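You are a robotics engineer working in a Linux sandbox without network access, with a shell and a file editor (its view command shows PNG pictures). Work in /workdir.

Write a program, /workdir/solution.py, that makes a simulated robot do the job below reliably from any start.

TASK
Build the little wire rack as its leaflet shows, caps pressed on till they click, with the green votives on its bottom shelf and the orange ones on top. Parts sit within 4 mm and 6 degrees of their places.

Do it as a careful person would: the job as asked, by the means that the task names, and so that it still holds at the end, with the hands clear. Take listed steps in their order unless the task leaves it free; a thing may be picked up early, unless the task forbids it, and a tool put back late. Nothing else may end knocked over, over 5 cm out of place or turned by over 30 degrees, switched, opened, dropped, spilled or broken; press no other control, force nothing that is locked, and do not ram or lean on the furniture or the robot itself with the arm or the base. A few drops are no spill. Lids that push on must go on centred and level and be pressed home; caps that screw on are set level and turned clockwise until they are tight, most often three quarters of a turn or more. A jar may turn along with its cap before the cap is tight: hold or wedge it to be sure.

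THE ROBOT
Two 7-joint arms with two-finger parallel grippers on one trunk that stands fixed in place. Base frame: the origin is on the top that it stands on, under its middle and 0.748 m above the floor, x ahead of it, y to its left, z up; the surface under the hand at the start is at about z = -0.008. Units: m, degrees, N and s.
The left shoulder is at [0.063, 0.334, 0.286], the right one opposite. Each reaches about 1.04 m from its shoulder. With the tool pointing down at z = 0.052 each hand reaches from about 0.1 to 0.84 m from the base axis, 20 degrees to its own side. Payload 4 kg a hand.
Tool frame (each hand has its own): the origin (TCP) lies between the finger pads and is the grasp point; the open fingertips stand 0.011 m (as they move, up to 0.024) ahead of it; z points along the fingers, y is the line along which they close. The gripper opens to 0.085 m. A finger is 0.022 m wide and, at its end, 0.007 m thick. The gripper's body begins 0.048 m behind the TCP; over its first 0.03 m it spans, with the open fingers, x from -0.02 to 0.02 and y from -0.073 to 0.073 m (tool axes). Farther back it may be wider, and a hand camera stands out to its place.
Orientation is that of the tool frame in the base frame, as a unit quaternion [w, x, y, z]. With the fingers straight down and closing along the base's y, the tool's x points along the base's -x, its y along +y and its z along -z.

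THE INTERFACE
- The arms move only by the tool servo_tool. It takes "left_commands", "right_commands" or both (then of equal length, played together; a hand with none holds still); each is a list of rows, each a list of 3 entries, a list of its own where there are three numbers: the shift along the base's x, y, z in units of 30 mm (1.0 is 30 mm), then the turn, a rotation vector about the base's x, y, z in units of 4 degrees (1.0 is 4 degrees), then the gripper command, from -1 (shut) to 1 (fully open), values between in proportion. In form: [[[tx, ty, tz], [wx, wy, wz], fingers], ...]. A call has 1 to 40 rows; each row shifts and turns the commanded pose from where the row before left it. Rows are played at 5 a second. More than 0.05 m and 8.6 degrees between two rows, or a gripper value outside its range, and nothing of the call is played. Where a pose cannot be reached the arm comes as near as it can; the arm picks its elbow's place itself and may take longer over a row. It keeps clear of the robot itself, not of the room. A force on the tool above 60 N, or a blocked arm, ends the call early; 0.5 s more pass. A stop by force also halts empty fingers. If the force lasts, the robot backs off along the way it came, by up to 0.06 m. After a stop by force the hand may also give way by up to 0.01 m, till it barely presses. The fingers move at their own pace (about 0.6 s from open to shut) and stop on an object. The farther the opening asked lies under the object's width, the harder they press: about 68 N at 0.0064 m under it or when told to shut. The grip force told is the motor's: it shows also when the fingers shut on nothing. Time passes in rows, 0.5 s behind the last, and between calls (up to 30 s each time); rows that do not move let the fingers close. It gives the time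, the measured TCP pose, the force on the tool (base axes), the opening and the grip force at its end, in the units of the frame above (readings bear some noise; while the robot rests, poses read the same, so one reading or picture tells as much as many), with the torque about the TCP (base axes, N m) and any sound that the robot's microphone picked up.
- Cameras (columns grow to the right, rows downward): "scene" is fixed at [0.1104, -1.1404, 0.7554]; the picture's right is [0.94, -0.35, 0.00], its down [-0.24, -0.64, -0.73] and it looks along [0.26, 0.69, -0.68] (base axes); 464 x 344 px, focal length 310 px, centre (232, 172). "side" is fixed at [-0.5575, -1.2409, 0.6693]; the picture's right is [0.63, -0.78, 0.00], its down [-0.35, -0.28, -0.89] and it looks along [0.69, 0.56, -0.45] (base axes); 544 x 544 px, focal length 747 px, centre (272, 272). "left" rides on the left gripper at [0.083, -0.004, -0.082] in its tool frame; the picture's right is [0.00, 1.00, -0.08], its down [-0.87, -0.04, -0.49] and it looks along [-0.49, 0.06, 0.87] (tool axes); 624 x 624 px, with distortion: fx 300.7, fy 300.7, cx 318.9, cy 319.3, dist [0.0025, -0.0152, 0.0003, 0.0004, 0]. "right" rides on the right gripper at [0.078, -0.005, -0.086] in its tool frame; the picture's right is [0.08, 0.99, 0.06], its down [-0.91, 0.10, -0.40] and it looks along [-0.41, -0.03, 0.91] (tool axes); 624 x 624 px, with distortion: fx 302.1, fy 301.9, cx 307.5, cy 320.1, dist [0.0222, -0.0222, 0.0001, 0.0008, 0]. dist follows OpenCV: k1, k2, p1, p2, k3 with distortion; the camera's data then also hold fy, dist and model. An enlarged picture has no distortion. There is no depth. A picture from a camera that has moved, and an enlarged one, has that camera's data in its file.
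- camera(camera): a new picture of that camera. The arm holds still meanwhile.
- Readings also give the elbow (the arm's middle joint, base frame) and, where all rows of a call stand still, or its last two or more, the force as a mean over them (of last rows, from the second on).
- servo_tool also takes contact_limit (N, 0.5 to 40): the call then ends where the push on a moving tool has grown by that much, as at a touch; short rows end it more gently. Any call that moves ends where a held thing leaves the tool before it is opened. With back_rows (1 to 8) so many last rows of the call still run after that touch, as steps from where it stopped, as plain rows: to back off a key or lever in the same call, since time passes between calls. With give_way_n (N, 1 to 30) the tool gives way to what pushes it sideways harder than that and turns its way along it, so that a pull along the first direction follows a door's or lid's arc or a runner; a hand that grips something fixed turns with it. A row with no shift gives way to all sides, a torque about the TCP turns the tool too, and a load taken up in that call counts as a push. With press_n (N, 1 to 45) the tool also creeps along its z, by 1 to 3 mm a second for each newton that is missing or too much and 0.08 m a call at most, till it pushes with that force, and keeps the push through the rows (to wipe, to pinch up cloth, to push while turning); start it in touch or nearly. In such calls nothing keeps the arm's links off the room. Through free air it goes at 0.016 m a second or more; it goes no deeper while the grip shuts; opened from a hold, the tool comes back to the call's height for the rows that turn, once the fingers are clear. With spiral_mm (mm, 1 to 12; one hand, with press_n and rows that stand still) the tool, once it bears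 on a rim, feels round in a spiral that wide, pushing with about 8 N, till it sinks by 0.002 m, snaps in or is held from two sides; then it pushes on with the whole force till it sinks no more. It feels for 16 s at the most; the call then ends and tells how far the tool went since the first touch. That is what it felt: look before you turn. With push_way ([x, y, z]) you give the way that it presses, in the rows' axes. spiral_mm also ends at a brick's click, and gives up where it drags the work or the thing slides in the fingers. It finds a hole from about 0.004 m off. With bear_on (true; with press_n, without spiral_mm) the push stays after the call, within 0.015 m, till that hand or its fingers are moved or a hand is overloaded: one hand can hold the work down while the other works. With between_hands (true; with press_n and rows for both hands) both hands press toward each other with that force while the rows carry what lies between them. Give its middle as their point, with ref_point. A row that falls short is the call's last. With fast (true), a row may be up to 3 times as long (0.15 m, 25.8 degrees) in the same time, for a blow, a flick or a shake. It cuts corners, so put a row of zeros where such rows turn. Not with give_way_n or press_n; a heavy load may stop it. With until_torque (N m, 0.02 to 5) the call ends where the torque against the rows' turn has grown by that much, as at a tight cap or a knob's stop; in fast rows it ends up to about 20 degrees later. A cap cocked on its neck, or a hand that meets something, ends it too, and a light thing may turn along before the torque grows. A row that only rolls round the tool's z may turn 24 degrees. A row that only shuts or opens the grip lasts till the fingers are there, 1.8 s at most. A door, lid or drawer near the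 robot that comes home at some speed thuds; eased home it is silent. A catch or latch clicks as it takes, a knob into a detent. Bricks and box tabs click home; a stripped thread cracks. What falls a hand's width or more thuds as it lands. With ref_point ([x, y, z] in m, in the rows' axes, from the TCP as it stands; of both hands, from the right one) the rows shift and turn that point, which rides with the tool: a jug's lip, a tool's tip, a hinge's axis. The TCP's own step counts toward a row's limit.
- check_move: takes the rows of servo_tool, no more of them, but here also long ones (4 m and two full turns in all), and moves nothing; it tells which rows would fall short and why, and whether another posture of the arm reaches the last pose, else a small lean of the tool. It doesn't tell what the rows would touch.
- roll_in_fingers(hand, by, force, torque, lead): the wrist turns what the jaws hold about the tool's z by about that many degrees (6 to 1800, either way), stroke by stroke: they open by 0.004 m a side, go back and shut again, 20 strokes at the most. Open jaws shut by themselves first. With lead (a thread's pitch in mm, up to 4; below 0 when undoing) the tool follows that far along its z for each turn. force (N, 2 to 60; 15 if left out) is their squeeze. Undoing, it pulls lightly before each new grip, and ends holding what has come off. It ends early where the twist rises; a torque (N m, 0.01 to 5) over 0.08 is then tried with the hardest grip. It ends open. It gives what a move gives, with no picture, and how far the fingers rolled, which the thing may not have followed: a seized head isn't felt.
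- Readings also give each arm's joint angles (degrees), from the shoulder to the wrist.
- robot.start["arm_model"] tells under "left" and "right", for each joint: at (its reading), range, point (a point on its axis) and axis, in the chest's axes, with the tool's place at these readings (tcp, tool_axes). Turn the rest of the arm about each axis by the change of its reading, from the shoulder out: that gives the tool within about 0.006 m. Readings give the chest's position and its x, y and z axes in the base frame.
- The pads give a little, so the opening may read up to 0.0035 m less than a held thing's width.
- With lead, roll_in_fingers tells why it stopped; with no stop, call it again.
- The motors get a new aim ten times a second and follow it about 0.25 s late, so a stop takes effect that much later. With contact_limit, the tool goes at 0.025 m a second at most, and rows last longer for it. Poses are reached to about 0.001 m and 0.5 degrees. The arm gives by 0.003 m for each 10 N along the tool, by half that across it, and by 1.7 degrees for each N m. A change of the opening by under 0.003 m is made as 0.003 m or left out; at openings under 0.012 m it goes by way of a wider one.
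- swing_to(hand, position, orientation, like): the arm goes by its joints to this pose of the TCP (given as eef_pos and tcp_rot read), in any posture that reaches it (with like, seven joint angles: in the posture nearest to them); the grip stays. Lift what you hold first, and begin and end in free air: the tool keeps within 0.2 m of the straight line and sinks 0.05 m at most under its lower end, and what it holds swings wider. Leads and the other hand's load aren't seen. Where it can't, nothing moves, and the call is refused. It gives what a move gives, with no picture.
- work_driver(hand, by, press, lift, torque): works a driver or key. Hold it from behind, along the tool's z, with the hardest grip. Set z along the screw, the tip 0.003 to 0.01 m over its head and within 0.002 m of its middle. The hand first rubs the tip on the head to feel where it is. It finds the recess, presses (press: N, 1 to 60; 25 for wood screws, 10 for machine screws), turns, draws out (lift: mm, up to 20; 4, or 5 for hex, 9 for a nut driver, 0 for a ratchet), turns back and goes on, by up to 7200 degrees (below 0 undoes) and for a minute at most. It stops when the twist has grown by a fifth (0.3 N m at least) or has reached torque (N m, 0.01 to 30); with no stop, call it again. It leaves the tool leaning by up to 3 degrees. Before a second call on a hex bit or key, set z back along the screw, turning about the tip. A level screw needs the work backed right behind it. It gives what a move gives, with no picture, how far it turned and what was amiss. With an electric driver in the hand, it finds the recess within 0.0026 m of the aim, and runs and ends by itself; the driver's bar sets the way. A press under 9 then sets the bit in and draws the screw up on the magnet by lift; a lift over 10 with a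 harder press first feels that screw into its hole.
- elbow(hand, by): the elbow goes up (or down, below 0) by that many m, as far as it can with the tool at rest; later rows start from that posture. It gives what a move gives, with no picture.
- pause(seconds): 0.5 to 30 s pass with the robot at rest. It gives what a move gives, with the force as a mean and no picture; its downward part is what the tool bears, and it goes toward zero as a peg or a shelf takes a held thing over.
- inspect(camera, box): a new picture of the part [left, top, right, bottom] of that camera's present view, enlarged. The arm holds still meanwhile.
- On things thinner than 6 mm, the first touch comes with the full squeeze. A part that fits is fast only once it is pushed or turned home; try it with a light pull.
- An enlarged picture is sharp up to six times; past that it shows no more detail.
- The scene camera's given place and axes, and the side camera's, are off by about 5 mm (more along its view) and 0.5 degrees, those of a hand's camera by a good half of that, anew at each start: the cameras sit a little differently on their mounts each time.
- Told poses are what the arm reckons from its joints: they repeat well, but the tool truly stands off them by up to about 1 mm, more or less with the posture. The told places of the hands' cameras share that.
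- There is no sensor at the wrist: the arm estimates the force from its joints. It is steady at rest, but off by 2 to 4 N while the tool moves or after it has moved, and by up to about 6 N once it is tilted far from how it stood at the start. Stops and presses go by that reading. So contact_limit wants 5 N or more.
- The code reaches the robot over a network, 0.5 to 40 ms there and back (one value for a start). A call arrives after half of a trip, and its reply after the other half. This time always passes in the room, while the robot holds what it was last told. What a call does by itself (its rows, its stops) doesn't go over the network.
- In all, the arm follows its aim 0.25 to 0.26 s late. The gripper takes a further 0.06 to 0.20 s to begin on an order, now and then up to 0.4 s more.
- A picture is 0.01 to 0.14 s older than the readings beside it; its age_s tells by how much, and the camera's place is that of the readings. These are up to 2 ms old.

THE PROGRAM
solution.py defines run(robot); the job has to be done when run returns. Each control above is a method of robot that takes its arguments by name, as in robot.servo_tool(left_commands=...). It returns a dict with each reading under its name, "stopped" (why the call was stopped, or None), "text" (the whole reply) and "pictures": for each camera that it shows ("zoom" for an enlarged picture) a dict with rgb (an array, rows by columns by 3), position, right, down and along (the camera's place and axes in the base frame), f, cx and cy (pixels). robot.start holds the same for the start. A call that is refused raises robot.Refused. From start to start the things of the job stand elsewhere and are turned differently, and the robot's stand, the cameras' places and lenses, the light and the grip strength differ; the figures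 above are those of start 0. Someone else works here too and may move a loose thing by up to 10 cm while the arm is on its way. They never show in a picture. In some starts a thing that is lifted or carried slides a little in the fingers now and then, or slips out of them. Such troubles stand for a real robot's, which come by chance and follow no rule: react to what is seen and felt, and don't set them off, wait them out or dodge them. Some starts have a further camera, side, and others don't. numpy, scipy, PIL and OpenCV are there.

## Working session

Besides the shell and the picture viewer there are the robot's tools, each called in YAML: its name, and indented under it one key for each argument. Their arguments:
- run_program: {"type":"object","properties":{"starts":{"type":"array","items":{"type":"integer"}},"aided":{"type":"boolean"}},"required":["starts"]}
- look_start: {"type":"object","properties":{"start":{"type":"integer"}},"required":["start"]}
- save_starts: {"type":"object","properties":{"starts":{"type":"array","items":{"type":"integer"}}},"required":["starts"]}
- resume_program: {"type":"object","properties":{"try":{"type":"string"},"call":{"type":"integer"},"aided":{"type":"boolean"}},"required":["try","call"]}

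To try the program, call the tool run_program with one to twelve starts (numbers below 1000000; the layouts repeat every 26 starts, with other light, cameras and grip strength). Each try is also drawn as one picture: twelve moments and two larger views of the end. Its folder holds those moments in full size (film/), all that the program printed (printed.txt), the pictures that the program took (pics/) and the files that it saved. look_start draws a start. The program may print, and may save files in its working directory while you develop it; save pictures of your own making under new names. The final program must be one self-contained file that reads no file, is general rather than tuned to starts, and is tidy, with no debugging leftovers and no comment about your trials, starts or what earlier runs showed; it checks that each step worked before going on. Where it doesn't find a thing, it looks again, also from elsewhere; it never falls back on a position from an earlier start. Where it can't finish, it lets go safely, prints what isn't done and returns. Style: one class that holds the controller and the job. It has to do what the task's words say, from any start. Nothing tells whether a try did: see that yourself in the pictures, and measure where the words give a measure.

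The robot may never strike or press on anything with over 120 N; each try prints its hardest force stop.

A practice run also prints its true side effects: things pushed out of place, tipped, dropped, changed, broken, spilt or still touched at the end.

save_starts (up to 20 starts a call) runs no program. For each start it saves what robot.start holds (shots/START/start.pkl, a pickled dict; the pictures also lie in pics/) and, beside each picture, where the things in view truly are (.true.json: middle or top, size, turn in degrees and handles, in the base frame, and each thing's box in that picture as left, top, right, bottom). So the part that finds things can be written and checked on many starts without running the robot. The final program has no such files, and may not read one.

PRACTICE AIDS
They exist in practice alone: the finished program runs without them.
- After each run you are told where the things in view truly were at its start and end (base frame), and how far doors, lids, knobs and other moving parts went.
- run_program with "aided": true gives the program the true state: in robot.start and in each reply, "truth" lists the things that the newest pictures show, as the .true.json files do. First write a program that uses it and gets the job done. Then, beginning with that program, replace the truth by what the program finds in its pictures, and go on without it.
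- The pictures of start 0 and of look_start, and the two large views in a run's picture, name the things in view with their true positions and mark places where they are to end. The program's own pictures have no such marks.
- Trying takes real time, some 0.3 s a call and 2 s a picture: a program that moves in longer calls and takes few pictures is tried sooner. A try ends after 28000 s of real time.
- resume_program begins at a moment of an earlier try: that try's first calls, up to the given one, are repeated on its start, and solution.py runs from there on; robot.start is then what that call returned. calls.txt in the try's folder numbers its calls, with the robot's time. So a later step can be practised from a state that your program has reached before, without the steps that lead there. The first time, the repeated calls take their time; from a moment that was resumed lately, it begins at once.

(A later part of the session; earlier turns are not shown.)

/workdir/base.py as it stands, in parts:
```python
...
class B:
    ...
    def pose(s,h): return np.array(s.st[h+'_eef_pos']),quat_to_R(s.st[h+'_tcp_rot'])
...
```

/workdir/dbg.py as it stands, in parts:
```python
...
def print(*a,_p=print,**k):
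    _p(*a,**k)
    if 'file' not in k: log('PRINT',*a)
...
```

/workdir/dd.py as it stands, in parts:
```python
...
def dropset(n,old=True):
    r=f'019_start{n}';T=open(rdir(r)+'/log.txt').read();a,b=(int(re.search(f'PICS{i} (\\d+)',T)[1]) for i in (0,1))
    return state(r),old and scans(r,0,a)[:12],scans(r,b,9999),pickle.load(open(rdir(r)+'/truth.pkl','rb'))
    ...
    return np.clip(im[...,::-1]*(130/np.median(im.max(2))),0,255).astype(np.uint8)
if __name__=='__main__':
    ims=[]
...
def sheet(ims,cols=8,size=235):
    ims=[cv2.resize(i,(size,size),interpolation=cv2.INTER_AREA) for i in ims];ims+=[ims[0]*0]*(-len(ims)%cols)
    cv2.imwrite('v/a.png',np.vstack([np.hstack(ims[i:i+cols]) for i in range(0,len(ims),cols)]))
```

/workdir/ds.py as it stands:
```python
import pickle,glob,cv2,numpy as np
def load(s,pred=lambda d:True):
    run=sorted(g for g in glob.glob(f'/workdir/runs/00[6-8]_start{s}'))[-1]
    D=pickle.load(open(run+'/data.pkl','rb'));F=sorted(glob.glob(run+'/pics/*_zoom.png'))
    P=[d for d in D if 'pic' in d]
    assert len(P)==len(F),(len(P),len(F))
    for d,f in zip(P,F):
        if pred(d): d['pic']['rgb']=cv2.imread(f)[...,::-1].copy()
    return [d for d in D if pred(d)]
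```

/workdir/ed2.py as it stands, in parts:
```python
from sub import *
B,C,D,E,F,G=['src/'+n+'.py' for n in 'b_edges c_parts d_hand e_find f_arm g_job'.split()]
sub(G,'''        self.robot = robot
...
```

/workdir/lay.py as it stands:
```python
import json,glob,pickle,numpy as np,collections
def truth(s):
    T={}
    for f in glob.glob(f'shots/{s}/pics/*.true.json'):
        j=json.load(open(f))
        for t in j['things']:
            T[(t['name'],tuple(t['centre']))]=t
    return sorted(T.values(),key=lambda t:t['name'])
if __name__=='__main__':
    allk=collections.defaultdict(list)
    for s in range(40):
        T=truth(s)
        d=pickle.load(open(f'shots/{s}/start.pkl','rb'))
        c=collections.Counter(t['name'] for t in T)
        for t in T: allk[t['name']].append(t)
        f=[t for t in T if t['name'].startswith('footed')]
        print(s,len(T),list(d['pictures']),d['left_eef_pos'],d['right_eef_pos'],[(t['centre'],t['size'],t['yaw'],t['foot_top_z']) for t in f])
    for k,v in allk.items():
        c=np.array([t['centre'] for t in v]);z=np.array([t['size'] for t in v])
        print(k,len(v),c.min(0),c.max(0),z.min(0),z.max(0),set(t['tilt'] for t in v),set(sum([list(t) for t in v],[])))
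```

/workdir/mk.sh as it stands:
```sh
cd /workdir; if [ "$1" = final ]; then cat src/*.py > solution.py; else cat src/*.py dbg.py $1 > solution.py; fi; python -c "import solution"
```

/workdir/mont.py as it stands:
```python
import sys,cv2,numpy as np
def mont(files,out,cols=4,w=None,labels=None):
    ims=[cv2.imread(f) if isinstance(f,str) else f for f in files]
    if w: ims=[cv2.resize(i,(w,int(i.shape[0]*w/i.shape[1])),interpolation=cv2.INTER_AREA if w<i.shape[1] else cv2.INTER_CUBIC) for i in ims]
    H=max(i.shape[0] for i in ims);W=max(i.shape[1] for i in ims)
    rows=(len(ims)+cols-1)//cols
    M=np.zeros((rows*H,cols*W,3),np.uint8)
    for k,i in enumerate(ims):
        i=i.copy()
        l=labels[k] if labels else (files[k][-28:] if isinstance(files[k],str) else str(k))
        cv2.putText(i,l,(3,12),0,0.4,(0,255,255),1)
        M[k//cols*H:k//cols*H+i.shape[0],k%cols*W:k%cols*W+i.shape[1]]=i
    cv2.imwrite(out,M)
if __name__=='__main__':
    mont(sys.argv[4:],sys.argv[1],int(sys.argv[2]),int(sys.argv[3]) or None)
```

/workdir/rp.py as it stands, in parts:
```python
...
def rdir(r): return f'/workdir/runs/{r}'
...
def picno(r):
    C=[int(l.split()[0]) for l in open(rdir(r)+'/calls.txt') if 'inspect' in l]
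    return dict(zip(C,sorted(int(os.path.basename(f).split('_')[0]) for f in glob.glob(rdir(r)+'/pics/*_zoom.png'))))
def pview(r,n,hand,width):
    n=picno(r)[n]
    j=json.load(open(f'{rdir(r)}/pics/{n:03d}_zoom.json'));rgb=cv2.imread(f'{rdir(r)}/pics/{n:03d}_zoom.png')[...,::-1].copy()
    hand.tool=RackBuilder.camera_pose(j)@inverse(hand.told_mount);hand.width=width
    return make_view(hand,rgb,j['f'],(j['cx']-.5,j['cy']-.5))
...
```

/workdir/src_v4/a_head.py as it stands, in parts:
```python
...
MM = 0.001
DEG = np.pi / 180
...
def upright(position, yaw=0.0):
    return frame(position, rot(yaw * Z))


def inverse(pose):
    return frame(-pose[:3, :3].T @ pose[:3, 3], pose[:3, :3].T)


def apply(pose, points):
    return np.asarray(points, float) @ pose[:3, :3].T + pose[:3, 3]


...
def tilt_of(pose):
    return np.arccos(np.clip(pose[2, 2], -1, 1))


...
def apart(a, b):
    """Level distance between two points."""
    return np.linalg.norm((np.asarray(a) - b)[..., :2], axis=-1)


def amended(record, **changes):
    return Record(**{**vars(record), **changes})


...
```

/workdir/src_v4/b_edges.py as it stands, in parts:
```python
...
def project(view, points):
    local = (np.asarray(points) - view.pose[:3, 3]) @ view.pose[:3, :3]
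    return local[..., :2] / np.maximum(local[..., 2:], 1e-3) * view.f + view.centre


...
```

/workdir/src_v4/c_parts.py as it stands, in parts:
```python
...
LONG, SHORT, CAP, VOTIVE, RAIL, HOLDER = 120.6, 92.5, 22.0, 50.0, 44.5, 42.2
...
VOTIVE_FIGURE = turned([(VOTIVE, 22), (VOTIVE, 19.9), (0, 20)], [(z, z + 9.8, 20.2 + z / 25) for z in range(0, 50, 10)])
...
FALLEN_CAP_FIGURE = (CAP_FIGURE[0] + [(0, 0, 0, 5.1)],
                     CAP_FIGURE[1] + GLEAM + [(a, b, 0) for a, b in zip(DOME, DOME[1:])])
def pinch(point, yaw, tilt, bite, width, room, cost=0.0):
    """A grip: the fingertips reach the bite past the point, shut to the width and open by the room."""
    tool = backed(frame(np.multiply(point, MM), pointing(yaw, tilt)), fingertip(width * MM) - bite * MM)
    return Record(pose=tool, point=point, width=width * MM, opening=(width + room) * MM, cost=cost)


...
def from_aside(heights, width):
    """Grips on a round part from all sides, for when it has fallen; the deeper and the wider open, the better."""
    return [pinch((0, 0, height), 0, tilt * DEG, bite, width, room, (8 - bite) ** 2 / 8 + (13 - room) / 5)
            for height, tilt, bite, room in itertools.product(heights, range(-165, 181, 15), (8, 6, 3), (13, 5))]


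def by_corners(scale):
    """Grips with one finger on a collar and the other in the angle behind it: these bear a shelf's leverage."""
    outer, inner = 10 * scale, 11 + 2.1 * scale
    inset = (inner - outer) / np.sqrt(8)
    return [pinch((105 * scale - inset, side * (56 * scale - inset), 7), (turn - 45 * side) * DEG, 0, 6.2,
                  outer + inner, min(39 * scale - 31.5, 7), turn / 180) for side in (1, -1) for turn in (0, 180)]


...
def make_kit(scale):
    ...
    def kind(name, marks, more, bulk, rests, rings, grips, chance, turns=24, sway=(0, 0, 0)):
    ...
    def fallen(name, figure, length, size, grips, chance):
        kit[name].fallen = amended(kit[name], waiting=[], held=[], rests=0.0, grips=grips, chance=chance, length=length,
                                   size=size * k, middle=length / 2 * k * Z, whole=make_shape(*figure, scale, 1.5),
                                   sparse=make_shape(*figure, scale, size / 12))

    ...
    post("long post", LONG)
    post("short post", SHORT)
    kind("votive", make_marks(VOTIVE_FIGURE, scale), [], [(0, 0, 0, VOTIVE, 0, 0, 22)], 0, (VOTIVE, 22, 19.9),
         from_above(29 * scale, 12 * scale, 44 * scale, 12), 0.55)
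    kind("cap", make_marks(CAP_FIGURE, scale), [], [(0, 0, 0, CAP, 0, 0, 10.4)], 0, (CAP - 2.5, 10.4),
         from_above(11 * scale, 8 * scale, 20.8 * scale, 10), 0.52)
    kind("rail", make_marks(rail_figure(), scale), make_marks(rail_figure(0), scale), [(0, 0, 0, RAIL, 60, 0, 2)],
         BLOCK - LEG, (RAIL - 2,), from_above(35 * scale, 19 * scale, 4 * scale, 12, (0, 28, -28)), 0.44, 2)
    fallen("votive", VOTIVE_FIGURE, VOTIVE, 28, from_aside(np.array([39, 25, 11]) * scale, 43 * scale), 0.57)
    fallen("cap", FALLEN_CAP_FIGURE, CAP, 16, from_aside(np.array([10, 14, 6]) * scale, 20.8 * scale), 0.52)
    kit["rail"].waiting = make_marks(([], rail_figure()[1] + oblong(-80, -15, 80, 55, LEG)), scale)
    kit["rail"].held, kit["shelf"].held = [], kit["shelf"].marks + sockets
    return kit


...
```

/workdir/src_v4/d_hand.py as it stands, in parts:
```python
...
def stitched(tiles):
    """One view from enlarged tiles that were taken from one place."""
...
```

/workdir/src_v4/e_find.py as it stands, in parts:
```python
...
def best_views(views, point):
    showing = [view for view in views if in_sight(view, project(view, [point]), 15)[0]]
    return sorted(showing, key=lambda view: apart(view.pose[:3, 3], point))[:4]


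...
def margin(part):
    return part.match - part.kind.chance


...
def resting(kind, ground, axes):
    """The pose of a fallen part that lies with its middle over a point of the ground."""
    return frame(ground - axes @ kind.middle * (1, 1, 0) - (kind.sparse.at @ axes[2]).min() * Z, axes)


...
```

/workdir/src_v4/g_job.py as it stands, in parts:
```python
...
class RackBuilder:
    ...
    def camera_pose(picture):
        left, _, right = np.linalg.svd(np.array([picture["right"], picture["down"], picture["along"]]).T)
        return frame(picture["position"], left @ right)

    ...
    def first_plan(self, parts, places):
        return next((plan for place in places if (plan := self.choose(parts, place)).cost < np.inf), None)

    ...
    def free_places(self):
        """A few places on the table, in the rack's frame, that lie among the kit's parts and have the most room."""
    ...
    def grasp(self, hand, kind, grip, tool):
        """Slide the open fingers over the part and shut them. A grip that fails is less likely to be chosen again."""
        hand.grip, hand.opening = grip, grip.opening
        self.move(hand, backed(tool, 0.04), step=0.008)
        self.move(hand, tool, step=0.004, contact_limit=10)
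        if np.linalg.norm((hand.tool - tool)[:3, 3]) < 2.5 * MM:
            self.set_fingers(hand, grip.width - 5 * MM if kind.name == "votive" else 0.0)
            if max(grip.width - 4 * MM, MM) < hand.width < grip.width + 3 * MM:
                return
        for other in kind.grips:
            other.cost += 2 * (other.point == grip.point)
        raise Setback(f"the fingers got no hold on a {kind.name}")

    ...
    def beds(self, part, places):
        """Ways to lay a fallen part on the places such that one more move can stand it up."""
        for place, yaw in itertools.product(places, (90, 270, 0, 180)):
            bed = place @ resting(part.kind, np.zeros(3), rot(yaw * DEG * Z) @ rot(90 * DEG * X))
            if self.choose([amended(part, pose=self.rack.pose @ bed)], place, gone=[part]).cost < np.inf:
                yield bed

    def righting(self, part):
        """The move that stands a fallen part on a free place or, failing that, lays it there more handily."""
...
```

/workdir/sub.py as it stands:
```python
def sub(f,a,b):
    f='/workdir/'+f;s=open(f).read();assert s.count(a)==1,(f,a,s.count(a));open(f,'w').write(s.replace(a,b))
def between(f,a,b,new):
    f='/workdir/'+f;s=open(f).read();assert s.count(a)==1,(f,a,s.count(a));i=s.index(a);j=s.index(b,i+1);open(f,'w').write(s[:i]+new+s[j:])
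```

```bash
cd /workdir && cat dev.py && cat > cl.py <<'EOF'
# helpers for runs of the clean build (no log): scans from the saved pictures
from dd import *
def rawview(r,c):
    n=picno(r)[c];j=json.load(open(f'{rdir(r)}/pics/{n:03d}_zoom.json'));rgb=cv2.imread(f'{rdir(r)}/pics/{n:03d}_zoom.png')[...,::-1].copy()
    return Record(rgb=rgb,pose=RackBuilder.camera_pose(j),f=j['f'],centre=np.array((j['cx']-.5,j['cy']-.5)),hidden=np.zeros(rgb.shape[:2],np.uint8))
def rawscan(r,firsts): return [stitched([rawview(r,c) for c in range(f,f+6)]) for f in firsts]
def cut(v,p,h=.07,s=400):
    c=project(v,p);z=s/2/(h*v.f/apply(inverse(v.pose),p)[2]);im=cv2.warpAffine(v.rgb,np.c_[z*np.eye(2),s/2-z*c],(s,s),flags=cv2.INTER_CUBIC)
    return np.clip(im[...,::-1]*(130/max(np.median(im.max(2)),20)),0,255).astype(np.uint8)
if __name__=='__main__':
    r='023_start96';V=rawscan(r,[473,482,491,500,736,745,754])+[rawview(r,732)]
    sheet([cut(v,np.array([.42,-.45,.01]),.1) for v in V[:7]]+[V[7].rgb[...,::-1]],4,350)
EOF
python cl.py
```

```text
import glob as _g
for _f in sorted(_g.glob('/workdir/src/*.py')): exec(compile(open(_f).read(),_f,'exec'))
import pickle,time,sys,json,os
from mont import mont
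from ds import load
from lay import truth
np.set_printoptions(precision=2,suppress=True,linewidth=190)
def mkview(pic):
    U,_,V=np.linalg.svd(np.array([pic['right'],pic['down'],pic['along']]).T)
    return Record(rgb=pic['rgb'],pose=frame(pic['position'],U@V),f=pic['f'],centre=np.array([pic['cx'],pic['cy']])-0.5,hidden=np.zeros(pic['rgb'].shape[:2],np.uint8))
def overlay(view,items,gain=1.5,r=20):
    im=np.clip(view.rgb[...,::-1]*float(gain),0,255).astype(np.uint8).copy()
    im[view.hidden>0,0]=120
    for k,(sh,T) in enumerate(items):
        for p in outline(sh,T,view)[1]: cv2.circle(im,tuple(np.round(p*16).astype(int).tolist()),r,[(0,255,0),(255,255,0),(255,0,255)][k%3],-1,cv2.LINE_AA,4)
    return im
```

View /workdir/v/a.png

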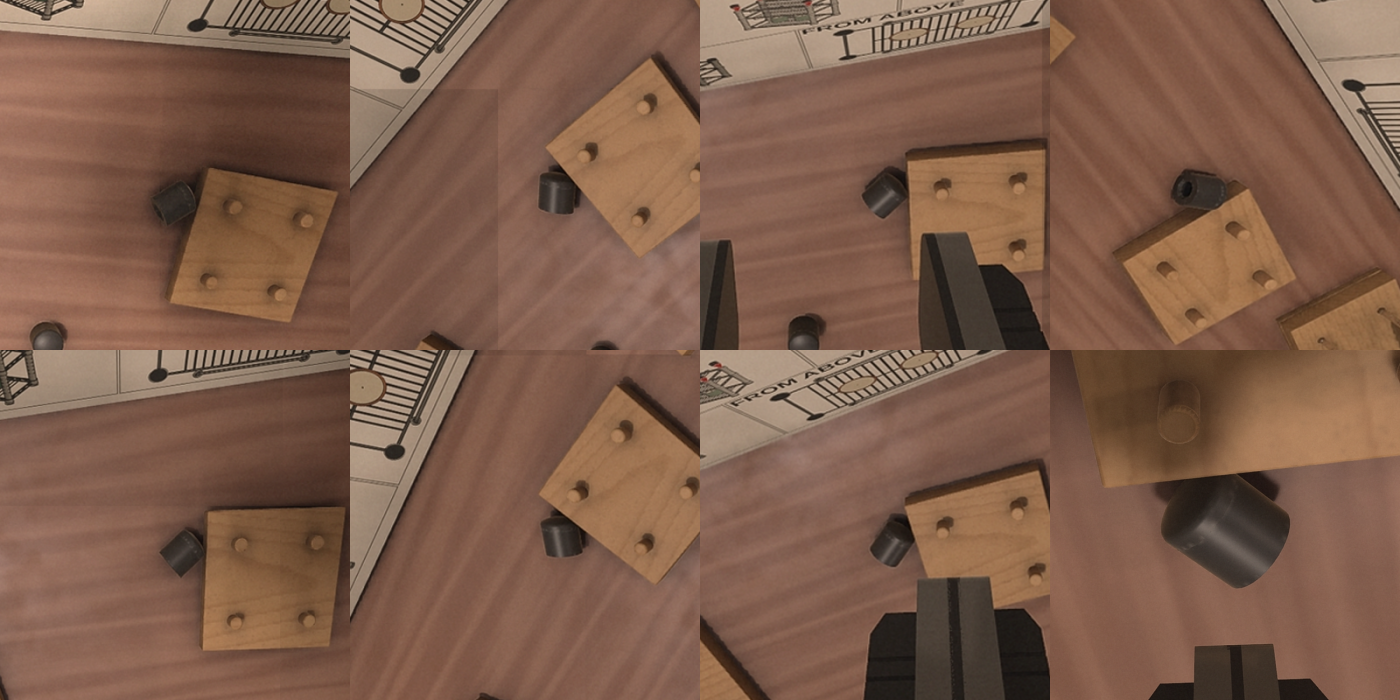

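```bash
cd /workdir && cat > ed3.py <<'EOF'
from sub import *
B,C,D,E,F,G=['src/'+n+'.py' for n in 'b_edges c_parts d_hand e_find f_arm g_job'.split()]
sub(C,'''    return Record(pose=tool, point=point, width=width * MM, opening=(width + room) * MM, cost=cost)
''','''    return Record(pose=tool, point=point, width=width * MM, widest=(width + 3) * MM, opening=(width + room) * MM,
                  cost=cost)
''')
sub(C,'''def by_corners(scale):''','''def askew(length, width):
    """Grips over the corners or on the ends of a stubby part that lies against something. It turns as they shut."""
    grips = []
    for skew in np.arange(15, 360, 30) * DEG:
        span = width * abs(np.cos(skew)) + length * abs(np.sin(skew))
        grip = pinch((0, 0, length / 2), 0, 90 * DEG, 7, width, span - width + 8, 6)
        grips.append(amended(grip, pose=grip.pose @ upright((0, 0, 0), skew), widest=(span + 2) * MM))
    return grips


def by_corners(scale):''')
between(C,'''    fallen("votive", VOTIVE_FIGURE''','''    kit["rail"].waiting''','''    fallen("votive", VOTIVE_FIGURE, VOTIVE, 28,
           from_aside(np.array([39, 25, 11]) * scale, 43 * scale) + askew(VOTIVE * scale, 43 * scale), 0.57)
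    fallen("cap", FALLEN_CAP_FIGURE, CAP, 16,
           from_aside(np.array([10, 14, 6]) * scale, 20.8 * scale) + askew(CAP * scale, 20.8 * scale), 0.52)
''')
sub(G,'hand.width < grip.width + 3 * MM:','hand.width < grip.widest:')
EOF
python ed3.py && echo '{}' > cfg.txt && sh mk.sh && python r3.py 4 6 8 10 13 16 18 20 22 24 2>&1 | cut -c1-150
```

```text
4 long post z24 tilt86 P6 l c7.7 g0.5 h45 t26>60 to0 1s
4 long post z8 tilt90 P6 l c11.7 g3.1 h11 t30>60 to0 1s
4 short post z8 tilt90 P6 r c7.1 g3.1 h34 t15>0 to90 LEAN | r c5.0 g3.1 h77 t30>60 to0 11s
4 votive z21 tilt90 P6 r c2.5 g0.0 h38 t30>60 to0 1s
4 cap z10 tilt90 P6 r c11.2 g6.0 h11 t9>15 to90 | r c9.0 g3.1 h14 t60>30 to0 4s
6 short post z9 tilt90 P6 NOPLAN LEAN | NOPLAN LEAN | NOPLAN LEAN 53s
6 votive z24 tilt90 P6 l c7.3 g6.0 h27 t0>0 to90 | r c9.7 g0.5 h12 t30>60 to0 2s
6 votive z36 tilt90 P6 r c3.5 g0.0 h42 t31>60 to0 1s
8 long post z23 tilt83 P6 l c6.3 g0.0 h27 t23>60 to0 1s
8 long post z25 tilt90 P6 l c9.9 g3.1 h11 t30>60 to0 1s
8 short post z89 tilt130 P6 r c2.7 g0.5 h73 t28>15 to90 | l c5.7 g3.1 h48 t30>60 to0 3s
8 votive z23 tilt180 P6 l c3.0 g0.0 h10 t60>30 to90 | r c2.5 g0.0 h23 t30>60 to0 8s
8 cap z27 tilt90 P6 l c10.1 g3.1 h13 t45>45 to0 1s
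10 long post z28 tilt90 P6 l c5.2 g0.5 h64 t0>0 to90 | l c6.9 g3.1 h64 t30>60 to0 5s
10 votive z23 tilt87 P6 r c2.2 g0.0 h40 t57>30 to0 1s
10 votive z23 tilt90 P6 r c1.8 g0.0 h40 t0>0 to90 | l c3.3 g0.0 h26 t30>60 to0 4s
10 cap z11 tilt180 P6 r c6.1 g0.0 h6 t60>30 to90 | l c5.3 g0.0 h14 t30>60 to0 9s
10 cap z11 tilt90 P6 l c8.1 g6.0 h11 t0>0 to90 | l c6.5 g0.0 h14 t30>60 to0 3s
13 long post z8 tilt90 P6 r c5.4 g3.1 h83 t30>60 to0 1s
13 long post z21 tilt90 P6 l c4.1 g0.5 h47 t15>15 to90 | r c9.7 g3.1 h12 t30>60 to0 5s
13 short post z28 tilt90 P6 r c8.6 g3.1 h81 t30>60 to0 1s
13 cap z11 tilt90 P6 r c1.1 g0.0 h15 t0>0 to90 | r c4.9 g0.0 h15 t30>60 to0 4s
13 cap z11 tilt90 P6 r c1.2 g0.0 h6 t0>0 to90 | l c5.9 g0.0 h15 t30>60 to0 4s
16 long post z8 tilt90 P6 r c6.2 g1.6 h12 t0>0 to90 | r c5.7 g3.1 h80 t30>60 to0 3s
16 votive z22 tilt90 P6 r c2.9 g0.0 h39 t45>45 to0 1s
16 votive z48 tilt95 P6 r c3.1 g0.0 h25 t50>45 to0 1s
16 cap z12 tilt84 P6 r c6.4 g0.0 h14 t24>60 to0 1s
18 long post z20 tilt96 P6 l c11.5 g3.1 h27 t51>45 to0 1s
18 short post z26 tilt90 P6 l c5.0 g0.5 h48 t0>0 to90 | r c5.5 g3.1 h32 t30>60 to0 4s
18 cap z10 tilt90 P6 l c5.8 g0.5 h13 t30>60 to0 1s
20 long post z25 tilt90 P6 l c6.7 g0.5 h43 t15>15 to90 | l c7.0 g3.1 h100 t30>60 to0 10s
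20 long post z7 tilt90 P6 r c3.5 g0.5 h43 t15>15 to90 | r c5.0 g3.1 h100 t30>60 to0 11s
20 short post z7 tilt90 P6 r c2.2 g0.0 h16 t0>0 to90 | l c8.5 g3.1 h73 t30>60 to0 3s
20 short post z21 tilt88 P6 l c4.3 g0.0 h73 t28>60 to0 1s
20 votive z21 tilt90 P6 r c1.8 g0.0 h23 t15>15 to90 | r c3.9 g0.0 h36 t30>60 to0 5s
20 votive z40 tilt93 P6 r c4.8 g0.5 h36 t33>60 to0 3s
20 cap z10 tilt180 P6 NOPLAN LEAN | NOPLAN LEAN | NOPLAN LEAN 11s
20 cap z10 tilt90 P6 r c6.6 g0.5 h13 t30>60 to0 1s
22 short post z8 tilt90 P6 r c8.8 g3.1 h17 t15>0 to90 LEAN | l c6.7 g3.1 h78 t30>60 to0 7s
22 short post z8 tilt90 P6 r c10.3 g4.7 h78 t15>15 to90 LEAN | l c6.7 g3.1 h78 t30>60 to0 7s
22 votive z41 tilt90 P6 r c3.7 g0.0 h25 t30>60 to0 1s
22 cap z11 tilt180 P6 r c7.5 g0.5 h10 t60>30 to90 | r c10.5 g3.1 h14 t30>60 to0 4s
22 cap z11 tilt180 P6 NOPLAN LEAN | NOPLAN LEAN | NOPLAN LEAN 36s
24 long post z8 tilt90 P6 r c9.9 g3.1 h11 t30>60 to0 1s
24 short post z8 tilt90 P6 r c2.6 g0.0 h17 t0>0 to90 | r c11.6 g3.1 h17 t30>60 to0 2s
24 votive z40 tilt90 P6 r c2.3 g0.0 h37 t30>60 to0 0s
24 cap z10 tilt90 P6 r c6.2 g0.5 h13 t30>60 to0 1s
```

```bash
cd /workdir && cat > r5.py <<'EOF'
from cl import *
from r3 import D
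ims=[]
for n,name,f in (3,'short post',lambda p:1),(6,'short post',lambda p:1),(20,'cap',lambda p:tilt_of(p.pose)>3),(22,'cap',lambda p:tilt_of(p.pose)>3):
    d=D(n);p=[p for p in d.C if p.kind.name==name and not p.kind.waiting and margin(p)>0 and f(p)][-1];S,_,V,T=dropset(n,0);c=apply(p.pose,p.kind.middle)
    print(n,c/MM,d.rack.pose[:3,3]/MM);ims.append(cut(best_views(V,c)[0],c,.11));del V
sheet(ims,4,330)
EOF
python r5.py
```

```text
3 [ 360.73 -256.43    2.78] [ 265.62 -253.48   -5.42]
6 [435.23 -47.3    0.12] [268.07 -65.54  -8.66]
20 [ 338.63 -433.97    7.58] [281.54 -86.04  -3.11]
22 [ 493.17 -626.29    2.61] [ 291.94 -305.96   -8.22]
```

View /workdir/v/a.png

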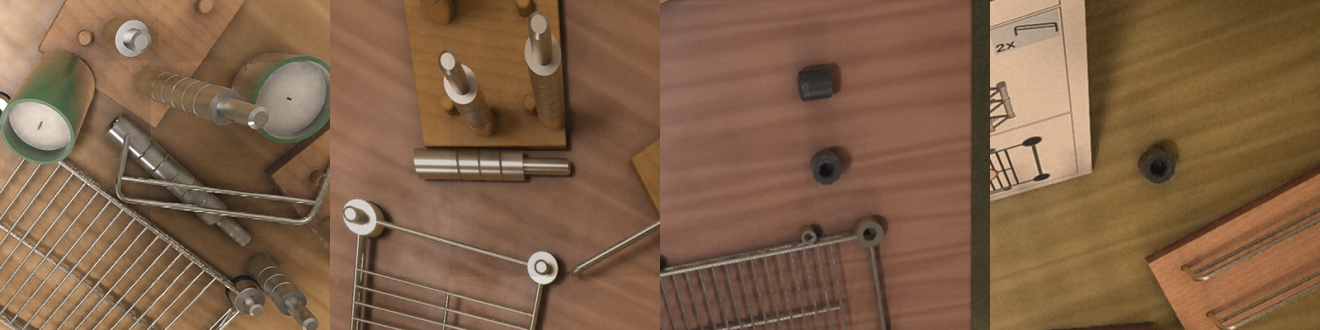

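```bash
cd /workdir && cat > ed4.py <<'EOF'
from sub import *
B,C,D,E,F,G=['src/'+n+'.py' for n in 'b_edges c_parts d_hand e_find f_arm g_job'.split()]
between(G,'''    def righting(self, part):''','''    # ------------------------------------------------------------ the steps''','''    def righting(self, part):
        """The move that stands a fallen part on a free place; failing that, lays it there more handily or as it is."""
        places = self.free_places()
        as_it_is = resting(part.kind, np.zeros(3), (inverse(self.rack.pose) @ part.pose)[:3, :3])
        elsewhere = [place @ as_it_is for place in places
                     if apart((self.rack.pose @ place)[:3, 3], part.pose[:3, 3]) > 0.1]
        for lean in 0.22, 0.6:
            part.kind = amended(part.kind, lean=lean)
            if plan := self.first_plan([part], itertools.chain(places, self.beds(part, places[:2]), elsewhere[:2])):
                return plan
        return None

''')
EOF
python ed4.py && sh mk.sh && python r3.py 20 22 2>&1 | grep tilt180 | cut -c1-170
```

```text
20 cap z10 tilt180 P6 r c1.2 g0.0 h6 t0>0 to180 | l c7.3 g0.5 h6 t60>30 to90 | r c6.0 g0.5 h13 t30>60 to0 8s
22 cap z11 tilt180 P6 r c7.5 g0.5 h10 t60>30 to90 | r c10.5 g3.1 h14 t30>60 to0 3s
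22 cap z11 tilt180 P6 r c1.2 g0.0 h6 t15>15 to180 | r c1.3 g0.0 h6 t15>15 to180 | r c1.3 g0.0 h6 t15>15 to180 21s
```

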